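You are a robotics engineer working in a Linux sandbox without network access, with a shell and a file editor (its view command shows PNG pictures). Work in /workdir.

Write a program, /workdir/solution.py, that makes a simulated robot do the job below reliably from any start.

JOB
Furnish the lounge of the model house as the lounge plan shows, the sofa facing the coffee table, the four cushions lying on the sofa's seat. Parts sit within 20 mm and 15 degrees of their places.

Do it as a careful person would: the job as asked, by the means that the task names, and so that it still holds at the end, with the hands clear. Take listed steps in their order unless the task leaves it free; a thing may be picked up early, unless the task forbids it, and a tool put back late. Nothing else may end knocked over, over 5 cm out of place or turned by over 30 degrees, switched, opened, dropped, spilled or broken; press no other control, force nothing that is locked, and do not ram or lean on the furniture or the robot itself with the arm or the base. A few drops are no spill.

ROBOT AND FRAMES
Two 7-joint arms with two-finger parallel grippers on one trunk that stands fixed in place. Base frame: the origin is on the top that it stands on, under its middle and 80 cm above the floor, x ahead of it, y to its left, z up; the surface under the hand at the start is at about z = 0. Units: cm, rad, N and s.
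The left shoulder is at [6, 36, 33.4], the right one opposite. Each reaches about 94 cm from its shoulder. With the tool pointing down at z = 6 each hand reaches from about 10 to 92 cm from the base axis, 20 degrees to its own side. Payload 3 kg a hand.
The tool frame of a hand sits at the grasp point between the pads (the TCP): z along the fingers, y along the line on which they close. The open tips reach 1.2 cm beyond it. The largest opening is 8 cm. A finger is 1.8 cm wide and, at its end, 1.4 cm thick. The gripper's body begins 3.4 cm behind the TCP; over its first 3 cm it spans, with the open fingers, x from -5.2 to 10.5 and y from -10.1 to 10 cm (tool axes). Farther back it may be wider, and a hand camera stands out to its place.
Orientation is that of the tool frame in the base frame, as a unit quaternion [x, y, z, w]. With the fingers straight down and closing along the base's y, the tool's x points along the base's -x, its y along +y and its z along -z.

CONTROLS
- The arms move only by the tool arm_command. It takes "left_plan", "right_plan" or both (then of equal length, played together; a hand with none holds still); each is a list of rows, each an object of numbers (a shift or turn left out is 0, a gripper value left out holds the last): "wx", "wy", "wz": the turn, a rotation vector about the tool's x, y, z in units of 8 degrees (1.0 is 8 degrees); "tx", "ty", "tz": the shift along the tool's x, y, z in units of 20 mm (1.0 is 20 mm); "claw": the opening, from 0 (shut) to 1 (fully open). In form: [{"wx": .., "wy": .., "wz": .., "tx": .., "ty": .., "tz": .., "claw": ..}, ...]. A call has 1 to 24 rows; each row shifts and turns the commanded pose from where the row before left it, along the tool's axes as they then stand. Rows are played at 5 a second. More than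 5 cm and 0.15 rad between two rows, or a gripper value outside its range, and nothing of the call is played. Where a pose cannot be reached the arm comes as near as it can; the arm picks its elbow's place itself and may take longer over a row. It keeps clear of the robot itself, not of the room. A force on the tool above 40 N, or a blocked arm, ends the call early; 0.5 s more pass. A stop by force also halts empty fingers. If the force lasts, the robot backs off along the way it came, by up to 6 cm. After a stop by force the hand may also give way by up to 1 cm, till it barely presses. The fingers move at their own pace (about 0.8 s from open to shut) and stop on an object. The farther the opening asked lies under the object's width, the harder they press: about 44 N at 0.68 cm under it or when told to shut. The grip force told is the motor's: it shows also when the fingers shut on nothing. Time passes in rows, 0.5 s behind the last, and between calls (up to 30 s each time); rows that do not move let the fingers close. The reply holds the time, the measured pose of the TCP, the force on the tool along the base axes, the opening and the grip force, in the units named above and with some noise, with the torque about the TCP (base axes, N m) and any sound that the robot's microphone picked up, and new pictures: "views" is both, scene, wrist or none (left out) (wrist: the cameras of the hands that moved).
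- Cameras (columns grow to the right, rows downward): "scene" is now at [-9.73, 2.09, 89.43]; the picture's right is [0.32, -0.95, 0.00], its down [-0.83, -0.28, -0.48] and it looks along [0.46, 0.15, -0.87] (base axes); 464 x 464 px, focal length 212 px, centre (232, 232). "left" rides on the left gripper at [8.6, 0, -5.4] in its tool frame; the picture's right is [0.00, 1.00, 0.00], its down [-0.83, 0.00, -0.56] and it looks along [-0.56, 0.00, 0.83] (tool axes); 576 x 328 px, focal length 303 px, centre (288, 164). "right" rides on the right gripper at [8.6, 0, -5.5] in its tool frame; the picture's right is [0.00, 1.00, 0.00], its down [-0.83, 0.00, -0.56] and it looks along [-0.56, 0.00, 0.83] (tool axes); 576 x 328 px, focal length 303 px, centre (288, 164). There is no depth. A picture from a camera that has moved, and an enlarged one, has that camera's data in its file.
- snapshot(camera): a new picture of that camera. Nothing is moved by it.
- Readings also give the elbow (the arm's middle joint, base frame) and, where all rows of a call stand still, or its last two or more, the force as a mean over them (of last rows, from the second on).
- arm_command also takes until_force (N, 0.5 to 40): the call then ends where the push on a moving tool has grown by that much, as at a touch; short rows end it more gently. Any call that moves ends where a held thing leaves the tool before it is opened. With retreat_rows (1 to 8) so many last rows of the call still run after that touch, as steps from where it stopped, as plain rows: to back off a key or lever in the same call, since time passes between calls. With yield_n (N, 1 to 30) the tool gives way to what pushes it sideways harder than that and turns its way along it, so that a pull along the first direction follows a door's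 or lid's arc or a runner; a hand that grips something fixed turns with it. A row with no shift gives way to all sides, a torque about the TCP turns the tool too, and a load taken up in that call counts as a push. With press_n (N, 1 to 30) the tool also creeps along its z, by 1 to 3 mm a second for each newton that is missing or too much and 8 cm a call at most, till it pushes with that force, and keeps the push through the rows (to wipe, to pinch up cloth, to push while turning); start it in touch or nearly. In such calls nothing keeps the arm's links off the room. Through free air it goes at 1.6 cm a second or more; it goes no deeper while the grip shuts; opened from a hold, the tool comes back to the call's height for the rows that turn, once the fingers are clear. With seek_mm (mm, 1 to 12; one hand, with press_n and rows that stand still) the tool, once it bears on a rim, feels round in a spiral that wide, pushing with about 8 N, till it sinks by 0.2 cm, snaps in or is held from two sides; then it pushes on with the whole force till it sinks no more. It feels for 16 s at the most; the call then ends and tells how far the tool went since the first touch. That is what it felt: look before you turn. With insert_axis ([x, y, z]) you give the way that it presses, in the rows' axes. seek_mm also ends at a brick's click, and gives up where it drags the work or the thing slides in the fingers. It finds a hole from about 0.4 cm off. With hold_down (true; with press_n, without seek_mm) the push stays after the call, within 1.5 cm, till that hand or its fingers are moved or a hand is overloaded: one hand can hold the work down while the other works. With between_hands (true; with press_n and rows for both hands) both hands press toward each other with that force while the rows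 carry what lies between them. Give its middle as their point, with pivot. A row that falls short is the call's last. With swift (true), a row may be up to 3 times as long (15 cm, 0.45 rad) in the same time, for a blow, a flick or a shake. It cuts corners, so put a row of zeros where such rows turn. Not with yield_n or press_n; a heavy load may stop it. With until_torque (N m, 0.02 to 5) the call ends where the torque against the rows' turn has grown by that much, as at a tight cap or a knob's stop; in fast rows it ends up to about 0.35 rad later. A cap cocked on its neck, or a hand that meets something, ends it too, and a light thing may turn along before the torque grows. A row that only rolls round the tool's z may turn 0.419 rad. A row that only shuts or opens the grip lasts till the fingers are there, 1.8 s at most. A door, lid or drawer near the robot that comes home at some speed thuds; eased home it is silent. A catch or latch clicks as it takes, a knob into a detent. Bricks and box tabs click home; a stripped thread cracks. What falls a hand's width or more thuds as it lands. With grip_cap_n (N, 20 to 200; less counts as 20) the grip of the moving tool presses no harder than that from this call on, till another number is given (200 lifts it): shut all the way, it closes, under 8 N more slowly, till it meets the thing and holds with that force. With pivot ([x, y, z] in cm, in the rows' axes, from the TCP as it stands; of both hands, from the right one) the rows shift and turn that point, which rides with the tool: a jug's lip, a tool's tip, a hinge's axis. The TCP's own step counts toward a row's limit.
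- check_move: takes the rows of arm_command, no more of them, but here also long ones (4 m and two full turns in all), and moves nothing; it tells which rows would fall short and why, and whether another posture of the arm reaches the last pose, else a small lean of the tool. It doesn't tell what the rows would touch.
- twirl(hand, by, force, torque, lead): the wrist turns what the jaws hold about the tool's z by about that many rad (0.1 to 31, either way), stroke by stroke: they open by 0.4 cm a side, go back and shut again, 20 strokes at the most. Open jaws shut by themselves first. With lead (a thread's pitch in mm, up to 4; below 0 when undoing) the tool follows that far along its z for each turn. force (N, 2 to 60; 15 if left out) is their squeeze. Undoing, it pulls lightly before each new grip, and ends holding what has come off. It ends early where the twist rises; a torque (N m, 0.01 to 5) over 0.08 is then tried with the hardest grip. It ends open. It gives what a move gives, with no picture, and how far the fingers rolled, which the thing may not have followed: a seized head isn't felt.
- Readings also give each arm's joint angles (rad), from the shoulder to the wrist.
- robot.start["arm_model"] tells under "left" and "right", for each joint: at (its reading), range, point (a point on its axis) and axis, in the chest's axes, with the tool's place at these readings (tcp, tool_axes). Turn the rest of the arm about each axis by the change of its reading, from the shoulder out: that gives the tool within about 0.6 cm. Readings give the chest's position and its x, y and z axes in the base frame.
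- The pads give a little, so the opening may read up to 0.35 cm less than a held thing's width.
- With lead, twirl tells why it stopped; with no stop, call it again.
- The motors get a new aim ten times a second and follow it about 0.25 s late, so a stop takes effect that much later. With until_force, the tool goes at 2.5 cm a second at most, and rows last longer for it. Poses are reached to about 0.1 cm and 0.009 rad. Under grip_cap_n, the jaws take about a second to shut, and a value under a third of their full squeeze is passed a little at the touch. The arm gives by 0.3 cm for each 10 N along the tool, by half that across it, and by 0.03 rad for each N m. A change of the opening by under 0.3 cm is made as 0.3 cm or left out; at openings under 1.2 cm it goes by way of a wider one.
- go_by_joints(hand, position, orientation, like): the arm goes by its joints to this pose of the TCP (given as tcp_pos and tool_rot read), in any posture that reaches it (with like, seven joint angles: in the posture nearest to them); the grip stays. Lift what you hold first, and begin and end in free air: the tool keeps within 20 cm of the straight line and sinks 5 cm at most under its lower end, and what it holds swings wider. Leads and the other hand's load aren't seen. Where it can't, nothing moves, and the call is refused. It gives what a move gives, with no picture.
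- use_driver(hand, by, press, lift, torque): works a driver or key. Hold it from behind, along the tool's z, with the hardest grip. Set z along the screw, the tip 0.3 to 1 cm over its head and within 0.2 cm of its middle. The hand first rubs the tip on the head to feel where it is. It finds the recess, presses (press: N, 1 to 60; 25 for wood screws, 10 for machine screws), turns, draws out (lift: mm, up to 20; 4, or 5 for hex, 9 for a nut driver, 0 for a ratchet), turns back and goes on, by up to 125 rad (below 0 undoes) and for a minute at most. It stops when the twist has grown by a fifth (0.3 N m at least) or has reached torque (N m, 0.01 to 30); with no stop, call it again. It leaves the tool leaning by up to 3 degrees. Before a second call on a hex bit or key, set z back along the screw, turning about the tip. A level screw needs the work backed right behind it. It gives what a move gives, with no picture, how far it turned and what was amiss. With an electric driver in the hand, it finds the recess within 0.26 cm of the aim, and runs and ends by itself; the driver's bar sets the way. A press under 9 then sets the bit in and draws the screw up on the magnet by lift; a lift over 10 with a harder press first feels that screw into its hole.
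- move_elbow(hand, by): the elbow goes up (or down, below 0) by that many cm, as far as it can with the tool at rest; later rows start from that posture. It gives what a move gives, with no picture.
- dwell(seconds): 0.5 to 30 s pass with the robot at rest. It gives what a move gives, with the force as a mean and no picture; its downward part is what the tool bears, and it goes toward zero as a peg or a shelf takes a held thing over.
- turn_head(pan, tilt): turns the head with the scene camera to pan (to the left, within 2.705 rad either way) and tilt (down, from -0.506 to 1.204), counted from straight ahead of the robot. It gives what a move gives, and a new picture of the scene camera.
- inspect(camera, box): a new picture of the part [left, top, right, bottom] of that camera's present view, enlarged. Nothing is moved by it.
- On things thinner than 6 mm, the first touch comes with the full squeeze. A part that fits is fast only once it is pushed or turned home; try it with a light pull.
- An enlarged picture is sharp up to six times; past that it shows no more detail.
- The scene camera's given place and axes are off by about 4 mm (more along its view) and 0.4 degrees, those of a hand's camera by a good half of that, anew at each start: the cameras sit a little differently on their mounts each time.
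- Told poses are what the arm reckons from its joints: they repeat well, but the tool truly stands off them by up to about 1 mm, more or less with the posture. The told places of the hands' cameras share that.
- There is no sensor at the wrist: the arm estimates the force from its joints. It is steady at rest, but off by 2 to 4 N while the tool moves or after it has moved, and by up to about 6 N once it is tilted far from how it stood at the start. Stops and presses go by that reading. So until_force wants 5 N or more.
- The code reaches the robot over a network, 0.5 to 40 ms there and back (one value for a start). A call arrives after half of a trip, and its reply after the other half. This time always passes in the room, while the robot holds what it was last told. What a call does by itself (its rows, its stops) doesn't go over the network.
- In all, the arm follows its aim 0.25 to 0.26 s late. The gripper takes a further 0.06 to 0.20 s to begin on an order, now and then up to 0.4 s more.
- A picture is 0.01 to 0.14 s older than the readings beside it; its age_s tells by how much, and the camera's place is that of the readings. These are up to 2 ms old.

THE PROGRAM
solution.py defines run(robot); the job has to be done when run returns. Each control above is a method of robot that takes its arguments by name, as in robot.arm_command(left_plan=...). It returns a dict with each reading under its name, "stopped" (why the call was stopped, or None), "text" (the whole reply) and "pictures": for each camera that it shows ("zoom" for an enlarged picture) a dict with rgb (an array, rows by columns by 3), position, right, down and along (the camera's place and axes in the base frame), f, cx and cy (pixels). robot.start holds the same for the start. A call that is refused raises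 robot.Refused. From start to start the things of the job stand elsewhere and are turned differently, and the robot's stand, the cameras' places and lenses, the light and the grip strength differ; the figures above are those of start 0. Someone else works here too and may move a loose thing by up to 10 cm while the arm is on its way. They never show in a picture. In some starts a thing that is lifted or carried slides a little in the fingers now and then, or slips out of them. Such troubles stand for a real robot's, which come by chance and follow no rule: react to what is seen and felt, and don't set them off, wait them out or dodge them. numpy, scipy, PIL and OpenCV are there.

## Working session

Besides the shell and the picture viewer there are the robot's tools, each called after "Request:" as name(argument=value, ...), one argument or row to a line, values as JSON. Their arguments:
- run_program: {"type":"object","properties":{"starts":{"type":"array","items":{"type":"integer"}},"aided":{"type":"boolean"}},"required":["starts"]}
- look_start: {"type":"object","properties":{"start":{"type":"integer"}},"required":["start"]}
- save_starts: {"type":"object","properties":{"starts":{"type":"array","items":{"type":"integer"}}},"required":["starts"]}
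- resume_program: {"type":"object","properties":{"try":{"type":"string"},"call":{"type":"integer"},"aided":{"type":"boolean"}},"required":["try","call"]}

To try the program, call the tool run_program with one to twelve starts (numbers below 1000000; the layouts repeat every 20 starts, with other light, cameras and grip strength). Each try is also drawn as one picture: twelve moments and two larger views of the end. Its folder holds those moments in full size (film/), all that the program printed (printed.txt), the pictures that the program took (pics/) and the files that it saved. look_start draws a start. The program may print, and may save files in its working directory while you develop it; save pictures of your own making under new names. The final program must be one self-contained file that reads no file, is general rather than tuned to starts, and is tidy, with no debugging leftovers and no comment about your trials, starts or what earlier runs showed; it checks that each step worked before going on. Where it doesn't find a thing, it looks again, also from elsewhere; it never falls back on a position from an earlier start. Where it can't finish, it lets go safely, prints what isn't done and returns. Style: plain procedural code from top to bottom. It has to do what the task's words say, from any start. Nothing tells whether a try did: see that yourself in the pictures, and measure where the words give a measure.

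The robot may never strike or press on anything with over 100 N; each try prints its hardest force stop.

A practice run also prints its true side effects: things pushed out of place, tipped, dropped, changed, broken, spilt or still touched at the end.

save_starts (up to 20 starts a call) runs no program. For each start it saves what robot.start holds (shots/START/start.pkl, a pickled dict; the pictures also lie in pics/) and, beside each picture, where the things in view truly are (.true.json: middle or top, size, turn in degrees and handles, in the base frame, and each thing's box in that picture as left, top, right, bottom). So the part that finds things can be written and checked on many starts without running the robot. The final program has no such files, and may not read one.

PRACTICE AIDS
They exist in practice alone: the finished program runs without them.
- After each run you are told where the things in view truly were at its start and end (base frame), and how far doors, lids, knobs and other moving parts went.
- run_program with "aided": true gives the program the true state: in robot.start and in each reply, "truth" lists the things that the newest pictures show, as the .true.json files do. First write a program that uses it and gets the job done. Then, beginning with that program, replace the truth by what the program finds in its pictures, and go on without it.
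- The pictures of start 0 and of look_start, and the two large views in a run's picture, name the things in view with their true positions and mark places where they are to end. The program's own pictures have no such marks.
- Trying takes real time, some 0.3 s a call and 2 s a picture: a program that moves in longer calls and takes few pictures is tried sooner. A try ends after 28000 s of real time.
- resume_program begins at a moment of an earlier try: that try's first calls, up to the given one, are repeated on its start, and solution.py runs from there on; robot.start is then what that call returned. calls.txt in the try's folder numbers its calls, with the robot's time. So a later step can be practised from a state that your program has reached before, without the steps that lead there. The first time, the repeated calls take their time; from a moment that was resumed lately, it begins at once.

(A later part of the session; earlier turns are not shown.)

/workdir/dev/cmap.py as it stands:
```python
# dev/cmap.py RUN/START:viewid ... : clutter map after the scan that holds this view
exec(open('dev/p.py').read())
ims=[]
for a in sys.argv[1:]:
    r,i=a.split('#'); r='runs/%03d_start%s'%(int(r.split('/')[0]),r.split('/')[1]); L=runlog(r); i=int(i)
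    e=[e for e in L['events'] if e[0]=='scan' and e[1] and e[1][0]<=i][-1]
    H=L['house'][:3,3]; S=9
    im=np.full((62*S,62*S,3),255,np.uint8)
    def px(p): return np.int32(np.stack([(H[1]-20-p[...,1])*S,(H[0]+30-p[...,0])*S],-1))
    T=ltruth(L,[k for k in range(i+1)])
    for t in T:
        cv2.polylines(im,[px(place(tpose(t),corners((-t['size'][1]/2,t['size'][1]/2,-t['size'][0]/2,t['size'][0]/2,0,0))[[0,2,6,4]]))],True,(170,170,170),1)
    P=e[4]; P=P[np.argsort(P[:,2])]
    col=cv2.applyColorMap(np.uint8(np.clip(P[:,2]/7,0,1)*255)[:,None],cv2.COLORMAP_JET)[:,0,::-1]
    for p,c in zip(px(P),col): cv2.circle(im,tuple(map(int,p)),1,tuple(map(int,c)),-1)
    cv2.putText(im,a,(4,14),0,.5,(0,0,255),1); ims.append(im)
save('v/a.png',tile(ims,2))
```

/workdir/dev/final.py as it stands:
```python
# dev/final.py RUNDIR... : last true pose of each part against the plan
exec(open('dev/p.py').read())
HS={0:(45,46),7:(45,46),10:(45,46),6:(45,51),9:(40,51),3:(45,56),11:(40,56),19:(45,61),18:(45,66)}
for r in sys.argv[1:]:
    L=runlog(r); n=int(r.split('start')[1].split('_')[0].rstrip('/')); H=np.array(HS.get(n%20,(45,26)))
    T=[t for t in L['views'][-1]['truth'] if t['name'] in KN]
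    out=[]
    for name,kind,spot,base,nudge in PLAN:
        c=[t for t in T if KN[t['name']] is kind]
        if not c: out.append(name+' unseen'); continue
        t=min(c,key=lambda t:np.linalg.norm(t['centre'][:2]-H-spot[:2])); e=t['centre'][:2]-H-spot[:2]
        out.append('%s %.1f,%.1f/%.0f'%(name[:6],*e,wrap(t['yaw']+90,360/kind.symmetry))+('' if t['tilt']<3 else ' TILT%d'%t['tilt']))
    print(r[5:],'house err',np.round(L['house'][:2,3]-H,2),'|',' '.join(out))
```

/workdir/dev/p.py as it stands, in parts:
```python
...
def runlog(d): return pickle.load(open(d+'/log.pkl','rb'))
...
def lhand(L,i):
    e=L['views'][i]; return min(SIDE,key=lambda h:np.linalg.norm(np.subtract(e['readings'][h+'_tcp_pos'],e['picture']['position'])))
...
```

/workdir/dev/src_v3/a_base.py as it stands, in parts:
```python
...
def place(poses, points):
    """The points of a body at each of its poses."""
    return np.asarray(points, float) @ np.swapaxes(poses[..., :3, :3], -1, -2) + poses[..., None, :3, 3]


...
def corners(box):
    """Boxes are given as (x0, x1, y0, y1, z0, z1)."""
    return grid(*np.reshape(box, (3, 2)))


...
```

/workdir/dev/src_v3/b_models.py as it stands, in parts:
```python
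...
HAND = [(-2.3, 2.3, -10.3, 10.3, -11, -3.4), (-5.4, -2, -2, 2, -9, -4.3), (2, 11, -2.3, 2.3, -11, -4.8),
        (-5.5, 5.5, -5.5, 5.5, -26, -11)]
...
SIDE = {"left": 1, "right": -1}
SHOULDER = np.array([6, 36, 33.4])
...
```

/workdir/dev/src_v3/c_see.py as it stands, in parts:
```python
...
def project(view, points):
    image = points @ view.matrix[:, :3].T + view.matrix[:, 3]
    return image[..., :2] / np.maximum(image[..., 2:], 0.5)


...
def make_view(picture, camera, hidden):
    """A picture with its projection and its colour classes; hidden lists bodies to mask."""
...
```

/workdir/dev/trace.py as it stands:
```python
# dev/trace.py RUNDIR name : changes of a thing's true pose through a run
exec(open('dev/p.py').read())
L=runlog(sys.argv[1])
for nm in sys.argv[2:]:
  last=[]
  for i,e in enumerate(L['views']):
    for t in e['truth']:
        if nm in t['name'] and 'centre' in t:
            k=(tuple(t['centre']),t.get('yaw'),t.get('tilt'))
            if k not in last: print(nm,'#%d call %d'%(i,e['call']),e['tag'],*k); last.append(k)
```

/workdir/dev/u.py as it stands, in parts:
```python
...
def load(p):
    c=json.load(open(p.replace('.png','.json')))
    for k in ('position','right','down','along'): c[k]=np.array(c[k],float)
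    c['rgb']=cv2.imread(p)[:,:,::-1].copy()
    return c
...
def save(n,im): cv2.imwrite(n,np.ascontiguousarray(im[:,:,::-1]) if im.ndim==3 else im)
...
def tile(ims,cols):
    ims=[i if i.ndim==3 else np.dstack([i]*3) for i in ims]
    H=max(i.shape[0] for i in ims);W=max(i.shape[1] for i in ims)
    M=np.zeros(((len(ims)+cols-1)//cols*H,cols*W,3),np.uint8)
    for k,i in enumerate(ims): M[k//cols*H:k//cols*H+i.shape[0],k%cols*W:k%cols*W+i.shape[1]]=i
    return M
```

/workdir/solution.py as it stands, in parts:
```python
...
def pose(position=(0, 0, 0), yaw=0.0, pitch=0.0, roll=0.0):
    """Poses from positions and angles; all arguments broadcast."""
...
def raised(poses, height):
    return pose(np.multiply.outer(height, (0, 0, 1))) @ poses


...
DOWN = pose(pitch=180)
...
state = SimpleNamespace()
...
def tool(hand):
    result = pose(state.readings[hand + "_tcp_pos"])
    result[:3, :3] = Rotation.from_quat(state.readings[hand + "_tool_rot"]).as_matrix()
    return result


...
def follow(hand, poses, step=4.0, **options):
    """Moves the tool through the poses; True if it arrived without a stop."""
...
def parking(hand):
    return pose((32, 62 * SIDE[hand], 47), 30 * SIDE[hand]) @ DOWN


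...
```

Request:
run_program(
  starts=[1],
  aided=true,
)

```text
start 1: the program ran to its end; ended at 16 s after 10 calls; force stops 0; side effects: none; picture: runs/018_start1/film.png
truly, at the start (base frame, cm): miniature grey sofa middle [30.0, 28.0, 3.2], turned 0.0 degrees; miniature console table middle [35.3, -15.0, 1.9], turned -88.0 degrees; miniature potted palm middle [47.0, -30.6, 1.1], turned 5.0 degrees; miniature floor lamp middle [41.4, -27.3, 4.2], turned -176.0 degrees; miniature coffee table middle [38.8, -21.9, 1.1], turned -77.0 degrees; miniature box tree middle [59.7, 16.3, 12.8], turned -90.0 degrees; miniature log middle [58.9, 17.8, 4.7], turned -90.0 degrees; miniature log middle [58.7, 17.0, 4.4], turned -90.0 degrees; model house middle [45.0, 26.0, 20.6], turned -90.0 degrees; miniature log middle [59.0, 18.5, 4.4], turned -90.0 degrees; miniature log middle [59.0, 16.5, 3.4], turned -90.0 degrees; miniature log middle [58.7, 18.4, 3.5], turned -90.0 degrees; miniature log middle [58.9, 19.0, 3.4], turned -90.0 degrees; resin armchair print middle [48.5, -46.1, 2.2], turned 0.0 degrees; keep box lid middle [65.6, -35.0, 5.9], turned to -0.0 degrees (shut 0.0, open 105.0); curing box door middle [51.0, -69.6, 15.2], turned to 0.0 degrees (shut 0.0, open 115.0)
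truly, at the end (base frame, cm): miniature grey sofa middle [30.0, 28.0, 3.2], turned 0.0 degrees; miniature cushion middle [25.5, -13.8, 0.4], turned 143.0 degrees; miniature cushion middle [42.5, -31.7, 0.4], turned -59.0 degrees; miniature cushion middle [19.8, -24.7, 0.4], turned -88.0 degrees; miniature cushion middle [25.7, -22.0, 0.4], turned 98.0 degrees; miniature console table middle [35.3, -15.0, 1.9], turned -88.0 degrees; miniature floor lamp middle [41.4, -27.3, 4.2], turned -176.0 degrees; miniature coffee table middle [38.8, -21.9, 1.1], turned -77.0 degrees; engraver hood middle [38.9, 93.0, 26.3], turned to -0.0 degrees (shut 0.0, open 135.0); miniature box tree middle [59.7, 16.3, 12.8], turned -90.0 degrees; right work clamp middle [46.8, 84.8, 12.0], turned to 90.0 degrees (shut 0.0, open 90.0)
truly, parts that move: keep box lid turns from 0 (shut) to 105 (open) degrees: -0 at the start, -0 to -0 on the way, -0 at the end; curing box door turns from 0 (shut) to 115 (open) degrees: 0 at the start, 0 to 0 on the way, 0 at the end; engraver hood turns from 0 (shut) to 135 (open) degrees: -0 at the start, -0 to -0 on the way, -0 at the end; right work clamp turns from 0 (shut) to 90 (open) degrees: 90 at the start, 90 to 90 on the way, 90 at the end
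```

```bash
cd /workdir && cat > dev/handpic.py <<'E'
exec(open('dev/p.py').read())
O=pickle.load(open('runs/018_start1/hand.pkl','rb')); ims=[]
for p,T,q in O:
    v=make_view(p,SimpleNamespace(shift=np.zeros(3),gains=np.ones(3)),[])
    im=np.ascontiguousarray(p['rgb']); print(im.shape,q)
    for b in HAND:
        c=project(v,place(T,corners(b)))
        for i in range(8):
            for j in (1,2,4):
                if not i&j: cv2.line(im,tuple(np.int32(c[i])),tuple(np.int32(c[i|j])),(255,0,0),1)
    ims.append(im)
save('v/a.png',tile(ims,2))
E
python3 dev/handpic.py
```

```text
(464, 464, 3) [0.342, -0.183, 0.225, 1.892, 0.038, 1.431, -1.016]
(464, 464, 3) [0.281, -0.187, 0.276, 1.892, 0.051, 1.429, -0.237]
(464, 464, 3) [0.222, -0.192, 0.328, 1.894, 0.068, 1.428, 0.538]
(464, 464, 3) [0.401, -0.18, 0.169, 1.89, 0.031, 1.433, -1.794]
```

View /workdir/v/a.png

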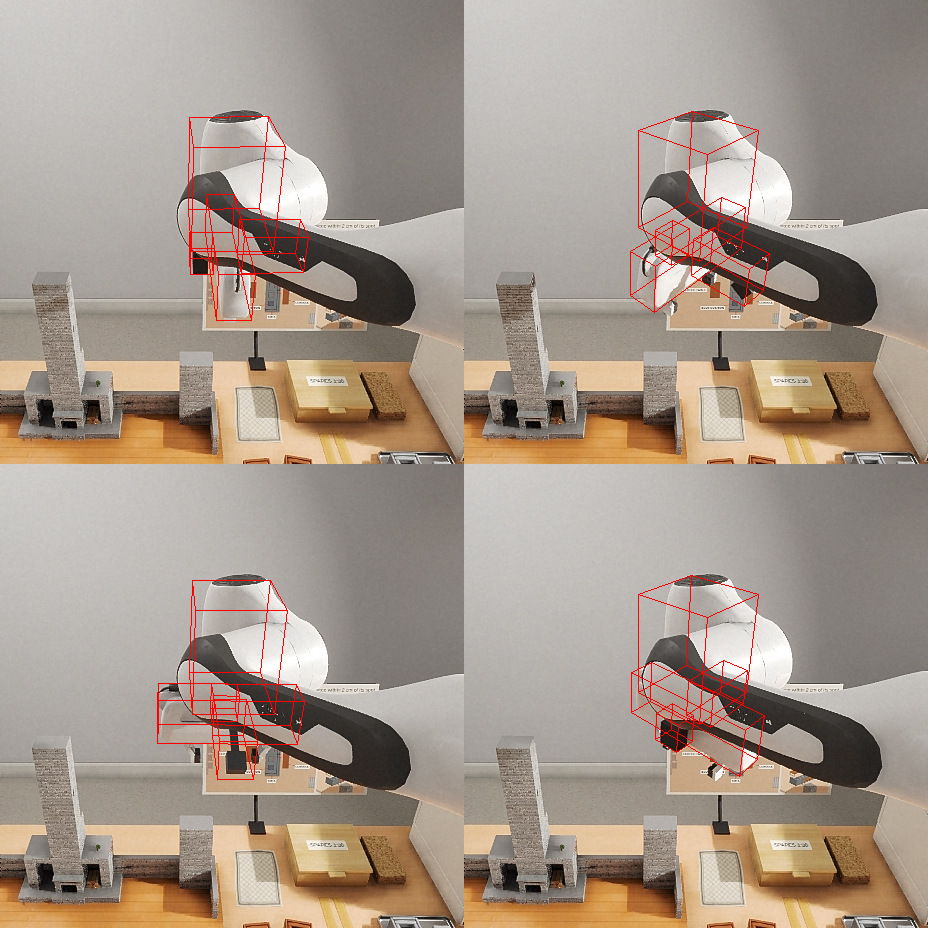

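```bash
cd /workdir && cat src/*.py > solution.py && cat >> solution.py <<'E'

import pickle
def run(robot):
    state.robot, state.readings = robot, robot.start
    out=[]
    follow('left',[raised(tool('left'),8),parking('left')])
    robot.turn_head(pan=0,tilt=0.7)
    follow('right',[pose((42,0,48),0)@DOWN])
    for yaw in (0,45,90,135,-45,-90):
        T=pose((42,14,52),roll=75)@pose(yaw=yaw)@DOWN
        try: state.readings=robot.go_by_joints(hand='right',position=T[:3,3].tolist(),orientation=Rotation.from_matrix(T[:3,:3]).as_quat().tolist())
        except robot.Refused as e: print(e); continue
        p=robot.inspect(camera='scene',box=[160,140,340,320])['pictures']['zoom']
        out.append((p,tool('right'),state.readings['right_joint angles']))
    pickle.dump(out,open('hand.pkl','wb'))
E
sed -i 's/018_start1/019_start1/; s/tile(ims,2)/tile(ims,3)/' dev/handpic.py
```

```text
(no output)
```

Request:
run_program(
  starts=[1],
  aided=true,
)

```text
start 1: the program ran to its end; ended at 23 s after 15 calls; force stops 0; side effects: none; picture: runs/019_start1/film.png
truly, at the start (base frame, cm): miniature grey sofa middle [30.0, 28.0, 3.2], turned 0.0 degrees; miniature console table middle [35.3, -15.0, 1.9], turned -88.0 degrees; miniature potted palm middle [47.0, -30.6, 1.1], turned 5.0 degrees; miniature floor lamp middle [41.4, -27.3, 4.2], turned -176.0 degrees; miniature coffee table middle [38.8, -21.9, 1.1], turned -77.0 degrees; miniature box tree middle [59.7, 16.3, 12.8], turned -90.0 degrees; miniature log middle [58.9, 17.8, 4.7], turned -90.0 degrees; miniature log middle [58.7, 17.0, 4.4], turned -90.0 degrees; model house middle [45.0, 26.0, 20.6], turned -90.0 degrees; miniature log middle [59.0, 18.5, 4.4], turned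 -90.0 degrees; miniature log middle [59.0, 16.5, 3.4], turned -90.0 degrees; miniature log middle [58.7, 18.4, 3.5], turned -90.0 degrees; miniature log middle [58.9, 19.0, 3.4], turned -90.0 degrees; resin armchair print middle [48.5, -46.1, 2.2], turned 0.0 degrees; keep box lid middle [65.6, -35.0, 5.9], turned to -0.0 degrees (shut 0.0, open 105.0); curing box door middle [51.0, -69.6, 15.2], turned to 0.0 degrees (shut 0.0, open 115.0)
truly, at the end (base frame, cm): miniature grey sofa middle [30.0, 28.0, 3.2], turned 0.0 degrees; miniature cushion middle [25.5, -13.8, 0.4], turned 143.0 degrees; miniature cushion middle [42.5, -31.7, 0.4], turned -59.0 degrees; miniature cushion middle [19.8, -24.7, 0.4], turned -88.0 degrees; miniature cushion middle [25.7, -22.0, 0.4], turned 98.0 degrees; miniature console table middle [35.3, -15.0, 1.9], turned -88.0 degrees; miniature potted palm middle [47.0, -30.6, 1.1], turned 5.0 degrees; miniature floor lamp middle [41.4, -27.3, 4.2], turned -176.0 degrees; miniature coffee table middle [38.8, -21.9, 1.1], turned -77.0 degrees; engraver hood middle [38.9, 93.0, 26.3], turned to -0.0 degrees (shut 0.0, open 135.0); miniature box tree middle [59.7, 16.3, 12.8], turned -90.0 degrees; right work clamp middle [46.8, 84.8, 12.0], turned to 90.0 degrees (shut 0.0, open 90.0)
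truly, parts that move: keep box lid turns from 0 (shut) to 105 (open) degrees: -0 at the start, -0 to -0 on the way, -0 at the end; curing box door turns from 0 (shut) to 115 (open) degrees: 0 at the start, 0 to 0 on the way, 0 at the end; engraver hood turns from 0 (shut) to 135 (open) degrees: -0 at the start, -0 to -0 on the way, -0 at the end; right work clamp turns from 0 (shut) to 90 (open) degrees: 90 at the start, 90 to 90 on the way, 90 at the end
```

```bash
cd /workdir && python3 dev/handpic.py
```

```text
(464, 464, 3) [0.935, -0.183, -0.086, 2.128, 1.593, 0.684, -0.274]
(464, 464, 3) [0.916, -0.182, -0.072, 2.126, 1.593, 0.695, -1.059]
(464, 464, 3) [0.899, -0.182, -0.054, 2.128, 1.599, 0.691, -1.847]
(464, 464, 3) [0.883, -0.182, -0.038, 2.128, 1.599, 0.695, -2.628]
(464, 464, 3) [0.918, -0.182, -0.072, 2.126, 1.593, 0.691, 0.515]
(464, 464, 3) [0.904, -0.18, -0.061, 2.124, 1.592, 0.698, 1.304]
```

View /workdir/v/a.png

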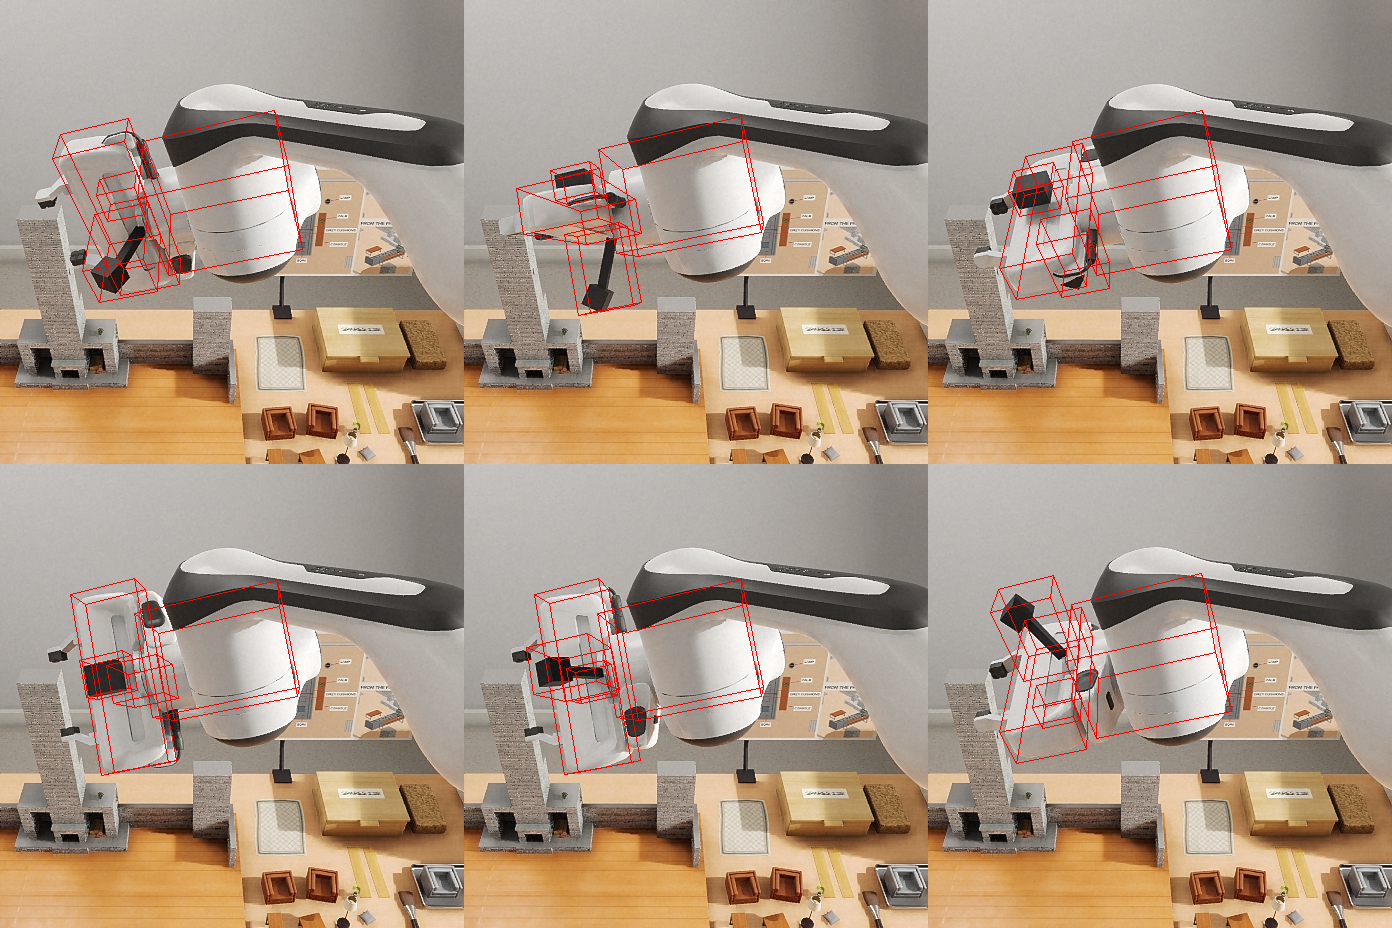

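```bash
cd /workdir && cat src/*.py > solution.py && cat >> solution.py <<'E'

import pickle
def run(robot):
    state.robot, state.readings = robot, robot.start
    W=[(35.9,10.9,7),(38.1,18.5,7),(40,25.3,7),(41.6,31.3,10.5),(42.8,36.6,10.5),(43.7,41.1,10.4),(44.3,44.8,8.5),(44.5,47.8,8.5),(44.4,50,4.7),(43.9,51.4,4.7),(43.1,52.1,4.7),(42,52,4.7),(40.5,51.1,4.7),(38.7,49.4,4.7)]
    out=[]
    for i,w in enumerate(W):
        ok=follow('left',[pose(w,-6+i*6/13)@DOWN],2.0)
        r=robot.snapshot(camera='scene')
        s=state.readings
        print(ok,s['left_tcp_pos'],s['left_contact_force'],s['left_elbow'],s['left_joint angles'],[t['centre'] for t in r['truth'] if t['name']=='model house'])
E
```

```text
(no output)
```

Request:
resume_program(
  try="runs/017_start9",
  call=552,
  aided=true,
)

```text
start 9: the program ran to its end; ended at 843 s after 28 calls; force stops 0; side effects: coffee table is still touched; picture: runs/020_start9/film.png
truly, at the start (base frame, cm): miniature grey sofa middle [25.0, 53.0, 3.2], turned 0.0 degrees; miniature console table middle [30.8, 10.3, 1.9], turned -94.0 degrees; miniature floor lamp middle [20.6, 12.0, 4.2], turned 78.0 degrees; miniature coffee table middle [33.4, 2.3, 1.1], turned 84.0 degrees; keep box lid middle [60.6, -10.0, 5.9], turned to -0.0 degrees (shut 0.0, open 105.0); miniature rug middle [57.4, 6.2, 0.1], its own corners [[50.4, 11.6, 0.1], [50.3, 1.8, 0.1], [64.2, 1.0, 0.1], [64.3, 10.8, 0.1]], 100% lying open; miniature box tree middle [54.7, 41.3, 12.8], turned -90.0 degrees; miniature armchair middle [42.5, 8.5, 1.8], turned 5.0 degrees; model house middle [40.0, 51.0, 20.6], turned -90.0 degrees; miniature armchair middle [43.0, 0.5, 1.8], turned -10.0 degrees; wooden keep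 box middle [61.0, -10.0, 2.8], turned -90.0 degrees; miniature dining table middle [37.8, 69.4, 3.4], turned -90.0 degrees; floor veneer strip middle [47.0, -7.5, 0.1], turned 0.0 degrees; miniature dining chair middle [40.9, 65.9, 3.5], turned -91.0 degrees; miniature dining chair middle [37.4, 66.0, 3.5], turned -90.0 degrees; miniature dining chair middle [34.0, 65.8, 3.5], turned -90.0 degrees
truly, at the end (base frame, cm): model house middle [40.1, 51.6, 20.6], turned -90.0 degrees; miniature log middle [54.1, 44.2, 4.4], turned -90.0 degrees; miniature log middle [54.0, 43.4, 4.5], turned -90.0 degrees; miniature log middle [53.8, 42.6, 4.4], turned -90.0 degrees; miniature dining chair middle [37.4, 66.5, 3.5], turned -89.0 degrees; miniature dining chair middle [40.9, 66.4, 3.5], turned -90.0 degrees; miniature box tree middle [54.8, 41.9, 12.8], turned -90.0 degrees; miniature dining table middle [37.7, 70.0, 3.4], turned -90.0 degrees; miniature dining chair middle [37.4, 73.8, 3.5], turned 89.0 degrees; miniature dining chair middle [40.8, 74.1, 3.5], turned 91.0 degrees; curing box door middle [46.0, -44.6, 15.2], turned to 0.0 degrees (shut 0.0, open 115.0); miniature armchair middle [42.5, 8.5, 1.8], turned 5.0 degrees
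truly, parts that move: keep box lid turns from 0 (shut) to 105 (open) degrees: -0 at the start, -0 to -0 on the way, -0 at the end; curing box door turns from 0 (shut) to 115 (open) degrees: 0 at the start, 0 to 0 on the way, 0 at the end
True [35.85, 10.88, 6.93] [-1.3, -0.5, -1.7] [-1.59, 11.98, 54.21] [-0.946, -0.777, 1.885, 2.62, 1.323, 0.757, -0.286] []
True [38.16, 18.57, 7.0] [-0.6, 0.3, -2.2] [1.99, 11.83, 54.91] [-1.079, -0.75, 1.854, 2.691, 1.349, 0.737, -0.506] [[40.0, 51.0, 20.6]]
True [40.04, 25.24, 6.97] [-1.6, -1.3, -1.0] [5.81, 11.31, 54.8] [-1.234, -0.761, 1.838, 2.716, 1.374, 0.745, -0.7] [[40.0, 51.0, 20.6]]
True [41.56, 31.31, 10.53] [-2.6, 1.7, -2.2] [7.6, 12.8, 56.29] [-1.278, -0.738, 1.653, 2.742, 1.229, 0.799, -0.778] [[40.0, 51.0, 20.6]]
True [42.86, 36.58, 10.58] [-0.8, 1.1, 1.5] [11.48, 13.31, 56.3] [-1.452, -0.735, 1.674, 2.719, 1.229, 0.78, -0.915] [[40.0, 51.0, 20.6]]
True [43.68, 41.08, 10.35] [-1.6, -1.4, -1.1] [15.39, 14.42, 55.99] [-1.627, -0.74, 1.709, 2.677, 1.206, 0.792, -1.012] [[40.0, 51.0, 20.6]]
True [44.33, 44.78, 8.46] [-1.6, 0.3, 0.0] [19.79, 16.0, 55.3] [-1.838, -0.742, 1.827, 2.625, 1.253, 0.764, -1.136] [[40.0, 51.0, 20.6]]
True [44.47, 47.87, 8.54] [-1.8, 0.0, 0.2] [21.72, 16.9, 54.8] [-1.93, -0.763, 1.833, 2.601, 1.262, 0.777, -1.192] [[40.0, 51.0, 20.6]]
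True [44.34, 49.96, 4.66] [-0.5, 1.2, 0.7] [25.6, 17.91, 52.3] [-2.11, -0.827, 1.995, 2.541, 1.367, 0.752, -1.293] [[40.0, 51.0, 20.6]]
True [43.98, 51.28, 4.67] [-1.9, 0.3, -0.7] [26.18, 18.71, 52.3] [-2.147, -0.827, 1.995, 2.541, 1.384, 0.752, -1.332] [[40.0, 51.4, 20.6]]
True [43.04, 52.2, 4.74] [-0.2, 0.8, -0.2] [26.48, 19.01, 52.39] [-2.162, -0.826, 1.986, 2.553, 1.379, 0.759, -1.346] [[40.1, 51.6, 20.6]]
True [41.98, 51.99, 4.73] [0.5, 0.7, 0.4] [26.01, 18.79, 52.71] [-2.14, -0.815, 1.981, 2.587, 1.4, 0.74, -1.363] [[40.1, 51.6, 20.6]]
True [40.53, 51.07, 4.69] [1.0, 0.8, -1.1] [24.99, 18.41, 53.29] [-2.096, -0.792, 1.972, 2.632, 1.421, 0.721, -1.358] [[40.1, 51.6, 20.6]]
True [38.64, 49.42, 4.67] [-0.9, 1.6, 0.4] [23.41, 17.91, 54.31] [-2.028, -0.754, 1.957, 2.698, 1.445, 0.7, -1.358] [[40.1, 51.6, 20.6]]
```

```bash
cd /workdir && ls shots 2>/dev/null | head -3; cat > dev/arm.py <<'E'
exec(open('dev/p.py').read())
S=pickle.load(open(sorted(glob.glob('shots/*/start.pkl'))[0],'rb')); AM=S['arm_model']
def fk(hand,q):
    m=AM[hand]; J=m['joints']; T=pose((0,0,33.4)); out=[]
    for j,a in zip(J,q):
        p=np.array(j['point'],float); ax=np.array(j['axis'],float)
        out.append((place(T,[p])[0],T[:3,:3]@ax))
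        R=np.eye(4); R[:3,:3]=Rotation.from_rotvec(ax*(a-j['at'])).as_matrix(); T=T@pose(p)@R@pose(-p)
    return out,place(T,[m['tcp']])[0]
def wrist(hand,q):
    J,t=fk(hand,q); p5,a5=J[4]; p6,a6=J[5]; c=p6+a6*((p5-p6)@a6); return c,a6,a5
def cyl(c,a,s,r):
    u=np.cross(a,[.3,.5,.8]); u/=np.linalg.norm(u); v=np.cross(a,u); t=np.linspace(0,6.283,30)[:,None]
    return c+a*s+r*(np.cos(t)*u+np.sin(t)*v)
if __name__=='__main__':
    print(AM['right'])
    O=pickle.load(open('runs/018_start1/hand.pkl','rb'))[:1]+pickle.load(open('runs/019_start1/hand.pkl','rb'))[::4]; ims=[]
    for p,T,q in O:
        v=make_view(p,SimpleNamespace(shift=np.zeros(3),gains=np.ones(3)),[]); im=np.ascontiguousarray(p['rgb'])
        c,a,_=wrist('right',q); print(fk('right',q)[1],T[:3,3],c,a)
        for s,col in ((-10,(255,0,0)),(-5,(255,160,0)),(0,(0,200,0)),(5,(0,200,255)),(10,(0,0,255))):
            cv2.polylines(im,[np.int32(project(v,cyl(c,a,s,5.5)))],True,col,1)
        ims.append(im)
    save('v/a.png',tile(ims,3))
E
python3 dev/arm.py
```

```text
0
1
10
{'at': [0.35099, 0.36792, 0.09407, 1.65928, -0.03787, 1.11684, 0.45518], 'range': [[-2.86234, 2.86234], [-1.72788, 1.72788], [-2.86234, 2.86234], [0.10472, 3.03687], [-2.86234, 2.86234], [-0.57596, 3.12414], [-3.64774, 2.07694]], 'point': [[6.0, -36.0, 0.0], [6.0, -36.0, 0.0], [16.67, -32.09, 29.49], [23.6, -28.73, 26.53], [57.98, -12.24, 17.08], [57.98, -12.24, 17.08], [65.87, -8.38, 6.37]], 'axis': [[0.0, 0.0, 1.0], [-0.3438, 0.9391, 0.0], [0.3378, 0.1237, 0.9331], [-0.4246, 0.9047, 0.0338], [0.8069, 0.3951, -0.4392], [-0.4399, 0.8981, -0.0003], [-0.0006, -0.0006, -1.0]], 'slides': [False, False, False, False, False, False, False], 'tcp': [65.87, -8.39, -3.63], 'tool_axes': [[-1.0, -0.0002, 0.0006], [-0.0002, 1.0, -0.0006], [-0.0006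, -0.0006, -1.0]]}Traceback (most recent call last):
  File "/workdir/dev/arm.py", line 20, in <module>
    c,a,_=wrist('right',q); print(fk('right',q)[1],T[:3,3],c,a)
          ~~~~~^^^^^^^^^^^
  File "/workdir/dev/arm.py", line 11, in wrist
    J,t=fk(hand,q); p5,a5=J[4]; p6,a6=J[5]; c=p6+a6*((p5-p6)@a6); return c,a6,a5
        ~~^^^^^^^^
  File "/workdir/dev/arm.py", line 4, in fk
    m=AM[hand]; J=m['joints']; T=pose((0,0,33.4)); out=[]
                  ~^^^^^^^^^^
KeyError: 'joints'
```

```bash
cd /workdir && sed -i "s/J=m\['joints'\]/J=[dict(point=a,axis=b,at=c) for a,b,c in zip(m['point'],m['axis'],m['at'])]/; s/    print(AM\['right'\])/    pass/" dev/arm.py && python3 dev/arm.py
```

```text
[47.93153705 -7.94419722 47.91709355] [47.93 -7.95 47.99] [ 40.48552033 -12.51837734  68.64543063] [-0.52948513  0.84836996 -0.0031005 ]
[41.94499254 14.01091535 51.90686194] [41.99 14.02 51.97] [33.44650636 -5.34732081 59.59255623] [0.26907779 0.25091853 0.92991007]
[41.95577188 14.02674241 51.97826367] [41.98 14.03 52.  ] [33.51723577 -5.36629227 59.63811677] [0.26733602 0.25081164 0.93044112]
```

View /workdir/v/a.png

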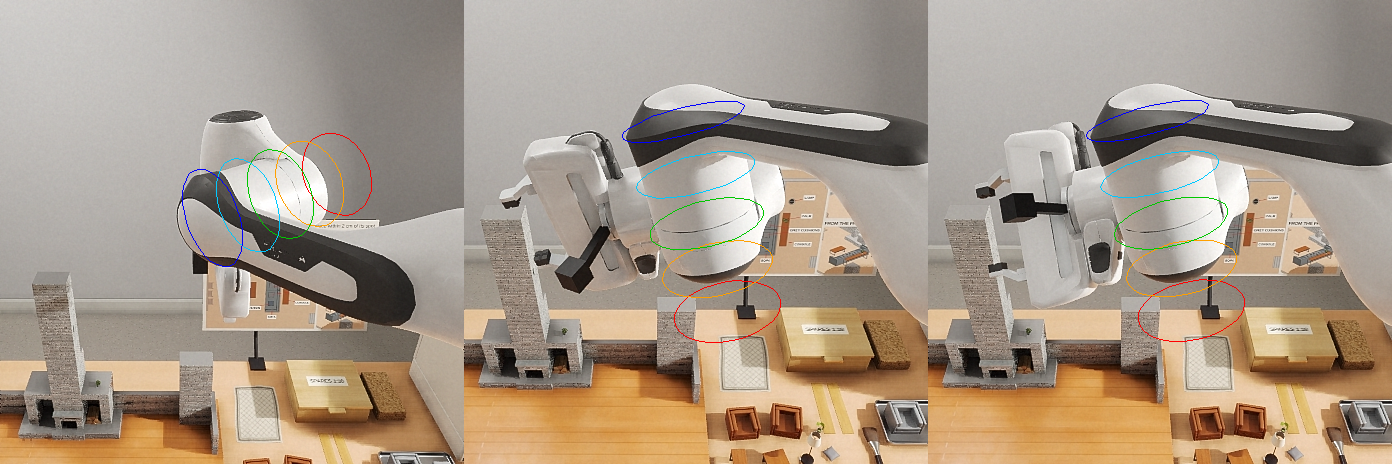

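```bash
cd /workdir && cat > dev/arm2.py <<'E'
exec(open('dev/arm.py').read().split("if __name__")[0])
def clear(hand,q,H):
    c,a,a5=wrist(hand,q); J,t=fk(hand,q); P=np.vstack([cyl(c,a,s,5 if s<11 else 4) for s in (-5,0,5,10,12)])-(*H,0)
    out=[]
    for b in [(12.5,18.3,-6.4,-.26,0,41.2),(13.4,18.5,-33.5,-26.9,0,19.5)]:
        lo,hi=np.array(b[::2]),np.array(b[1::2]); out.append(np.linalg.norm(np.maximum(0,np.maximum(lo-P,P-hi)),axis=1).min())
    return min(out),c,a,t,J
for q in ([-2.11,-0.827,1.995,2.541,1.367,0.752,-1.293],[-2.147,-0.827,1.995,2.541,1.384,0.752,-1.332]):
    d,c,a,t,J=clear('left',q,(40,51)); print(round(d,1),c.round(1),a.round(2),t.round(1),J[3][0].round(1))
HS={0:(45,46),7:(45,46),10:(45,46),6:(45,51),9:(40,51),3:(45,56),11:(40,56),19:(45,61),18:(45,66)}
for r in sorted(glob.glob('runs/017*/')):
    L=runlog(r); n=int(r.split('start')[1][:-1]); H=HS.get(n,(45,26)); o=[]
    for i,e in enumerate(L['views']):
        h=lhand(L,i); d,c,a,t,J=clear(h,e['readings'][h+'_joint angles'],H)
        if d<6: o.append((round(d,1),i,h,e['tag'],(t[:2]-H).round(0).tolist()))
    print(r,sorted(o)[:5])
E
python3 dev/arm2.py
```

```text
4.4 [41.7 41.5 25.4] [-0.95  0.31  0.01] [44.4 49.9  4.7] [25.6 17.9 52.3]
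4.8 [41.5 42.8 25.4] [-0.96  0.27 -0.01] [44.  51.3  4.7] [26.2 18.7 52.3]
runs/017_start12/ []
runs/017_start13/ [(np.float64(1.0), 78, 'left', 'glance palm', [3.0, -16.0]), (np.float64(2.5), 25, 'left', 'glance lamp', [9.0, -17.0])]
runs/017_start17/ []
runs/017_start4/ [(np.float64(4.1), 63, 'left', 'scan ', [2.0, -22.0])]
runs/017_start6/ []
runs/017_start9/ [(np.float64(5.7), 17, 'left', 'scan ', [-3.0, -10.0])]
```

```bash
cd /workdir && sed -i "s/cyl(c,a,s,5 if s<11 else 4)/cyl(c,-SIDE[hand]*a,s,5 if s<11 else 4)/; s/o.append((round(d,1)/o.append((round(float(d),1)/; s/runs\/017\*/runs\/01[57]*/" dev/arm2.py && python3 dev/arm2.py && python3 - <<'E'
exec(open('dev/arm.py').read().split("if __name__")[0])
p=S['pictures']['scene']; v=make_view(p,SimpleNamespace(shift=np.zeros(3),gains=np.ones(3)),[]); im=cv2.resize(p['rgb'],None,fx=2,fy=2)
for h in SIDE:
    c,a,_=wrist(h,S[h+'_joint angles']); print(h,a)
    for s,col in ((-10,(255,0,0)),(10,(0,0,255))): cv2.polylines(im,[np.int32(2*project(v,cyl(c,a,s,5)))],True,col,1)
save('v/a.png',im[150:750])
E
```

```text
1.5 [41.7 41.5 25.4] [-0.95  0.31  0.01] [44.4 49.9  4.7] [25.6 17.9 52.3]
0.0 [41.5 42.8 25.4] [-0.96  0.27 -0.01] [44.  51.3  4.7] [26.2 18.7 52.3]
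runs/015_start0/ []
runs/015_start10/ []
runs/015_start11/ []
runs/015_start12/ []
runs/015_start16/ []
runs/015_start18/ [(5.9, 94, 'left', 'inhand palm', [2.0, -16.0])]
runs/015_start4/ []
runs/015_start9/ []
runs/017_start12/ []
runs/017_start13/ []
runs/017_start17/ []
runs/017_start4/ []
runs/017_start6/ []
runs/017_start9/ [(3.1, 67, 'left', 'glance back grey cushion', [-0.0, -8.0])]
left [-2.74464871e-02  9.99612240e-01 -8.00270035e-04]
right [-4.39923731e-01  8.98088327e-01 -4.21465426e-04]
```

View /workdir/v/a.png

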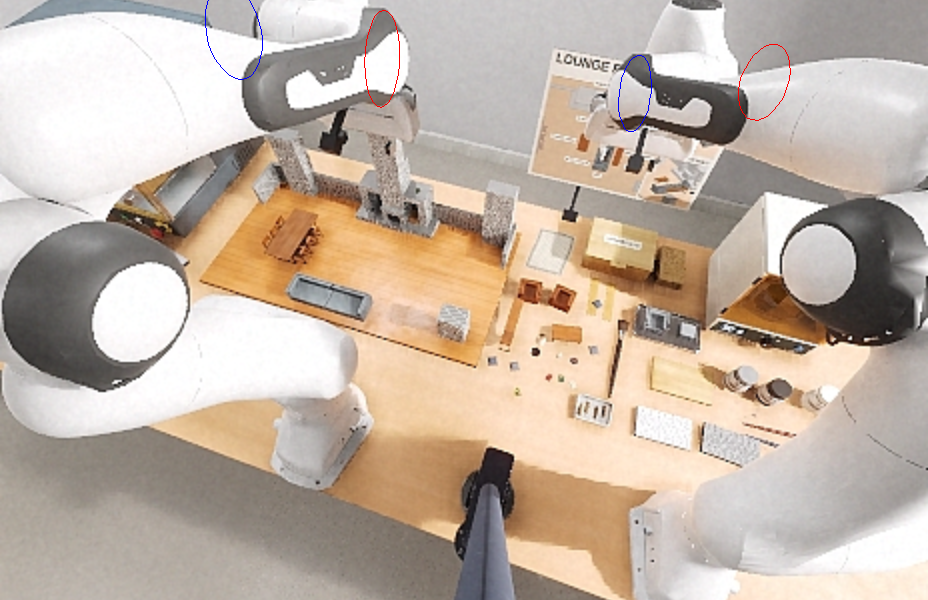

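```bash
cd /workdir
cat > dev/arm3.py <<'E'
exec(open('dev/arm.py').read().split("if __name__")[0])
R=[]
for r in sorted(glob.glob('runs/01[57]*/')):
    L=runlog(r)
    for i,e in enumerate(L['views']):
        h=lhand(L,i); q=e['readings'][h+'_joint angles']; c,a,_=wrist(h,q); J,t=fk(h,q); ax=J[6][1]; fl=t-20.7*ax; sh=SHOULDER*(1,SIDE[h],1)
        w0=sh-fl; w0-=ax*(w0@ax); w0/=np.linalg.norm(w0); w=(c-fl)/np.linalg.norm(c-fl)
        n0=np.cross(ax,w0)*SIDE[h]*-1; n=-SIDE[h]*a
        R.append((np.linalg.norm(fl+8.8*w0-sh),np.degrees(np.arctan2(w@n0,w@w0)),SIDE[h],n@np.cross(ax,w)*-SIDE[h],t[1]))
R=np.array(R); print('sign',R[:,3].min(),R[:,3].max())
for lo in range(20,70,4):
    m=(R[:,0]>=lo)&(R[:,0]<lo+4)
    if m.any(): print(lo,m.sum(),np.percentile(R[m,1],[0,5,50,95,100]).round(), 'left & y>30:',np.percentile(R[m&(R[:,2]>0)&(R[:,4]>30),1],[0,50,100]).round() if (m&(R[:,2]>0)&(R[:,4]>30)).any() else '')
E
python3 dev/arm3.py
```

```text
sign -0.20814557889940308 1.000048157696184
20 44 [-51. -36. -10.  41.  48.] left & y>30: [-36.  -3.  48.]
24 151 [-50. -42.  -7.  38.  54.] left & y>30: [-36.  -4.  54.]
28 285 [-52. -40.  -3.  34.  47.] left & y>30: [-52. -17.  47.]
32 330 [-56. -46. -15.  28.  44.] left & y>30: [-50. -29.  23.]
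36 345 [-53. -40.  -9.  25.  45.] left & y>30: [-47.  -1.  39.]
40 290 [-51. -38.  -6.  22.  33.] left & y>30: [-48.  -7.   5.]
44 267 [-49. -38.  -1.  25.  45.] left & y>30: [-45.  -2.  45.]
48 268 [-52. -36.  -2.  20.  44.] left & y>30: [-49.  -4.  25.]
52 290 [-52. -37.  -3.  22.  48.] left & y>30: [-52. -28.  11.]
56 221 [-52. -37.  -1.  31.  51.] left & y>30: [-51.   6.  24.]
60 62 [-57. -44.   3.  34.  49.] left & y>30: [-57. -16.  25.]
64 40 [-42. -33.   2.  32.  44.] left & y>30: 
68 19 [-27. -24.  17.  39.  41.] left & y>30: 
```

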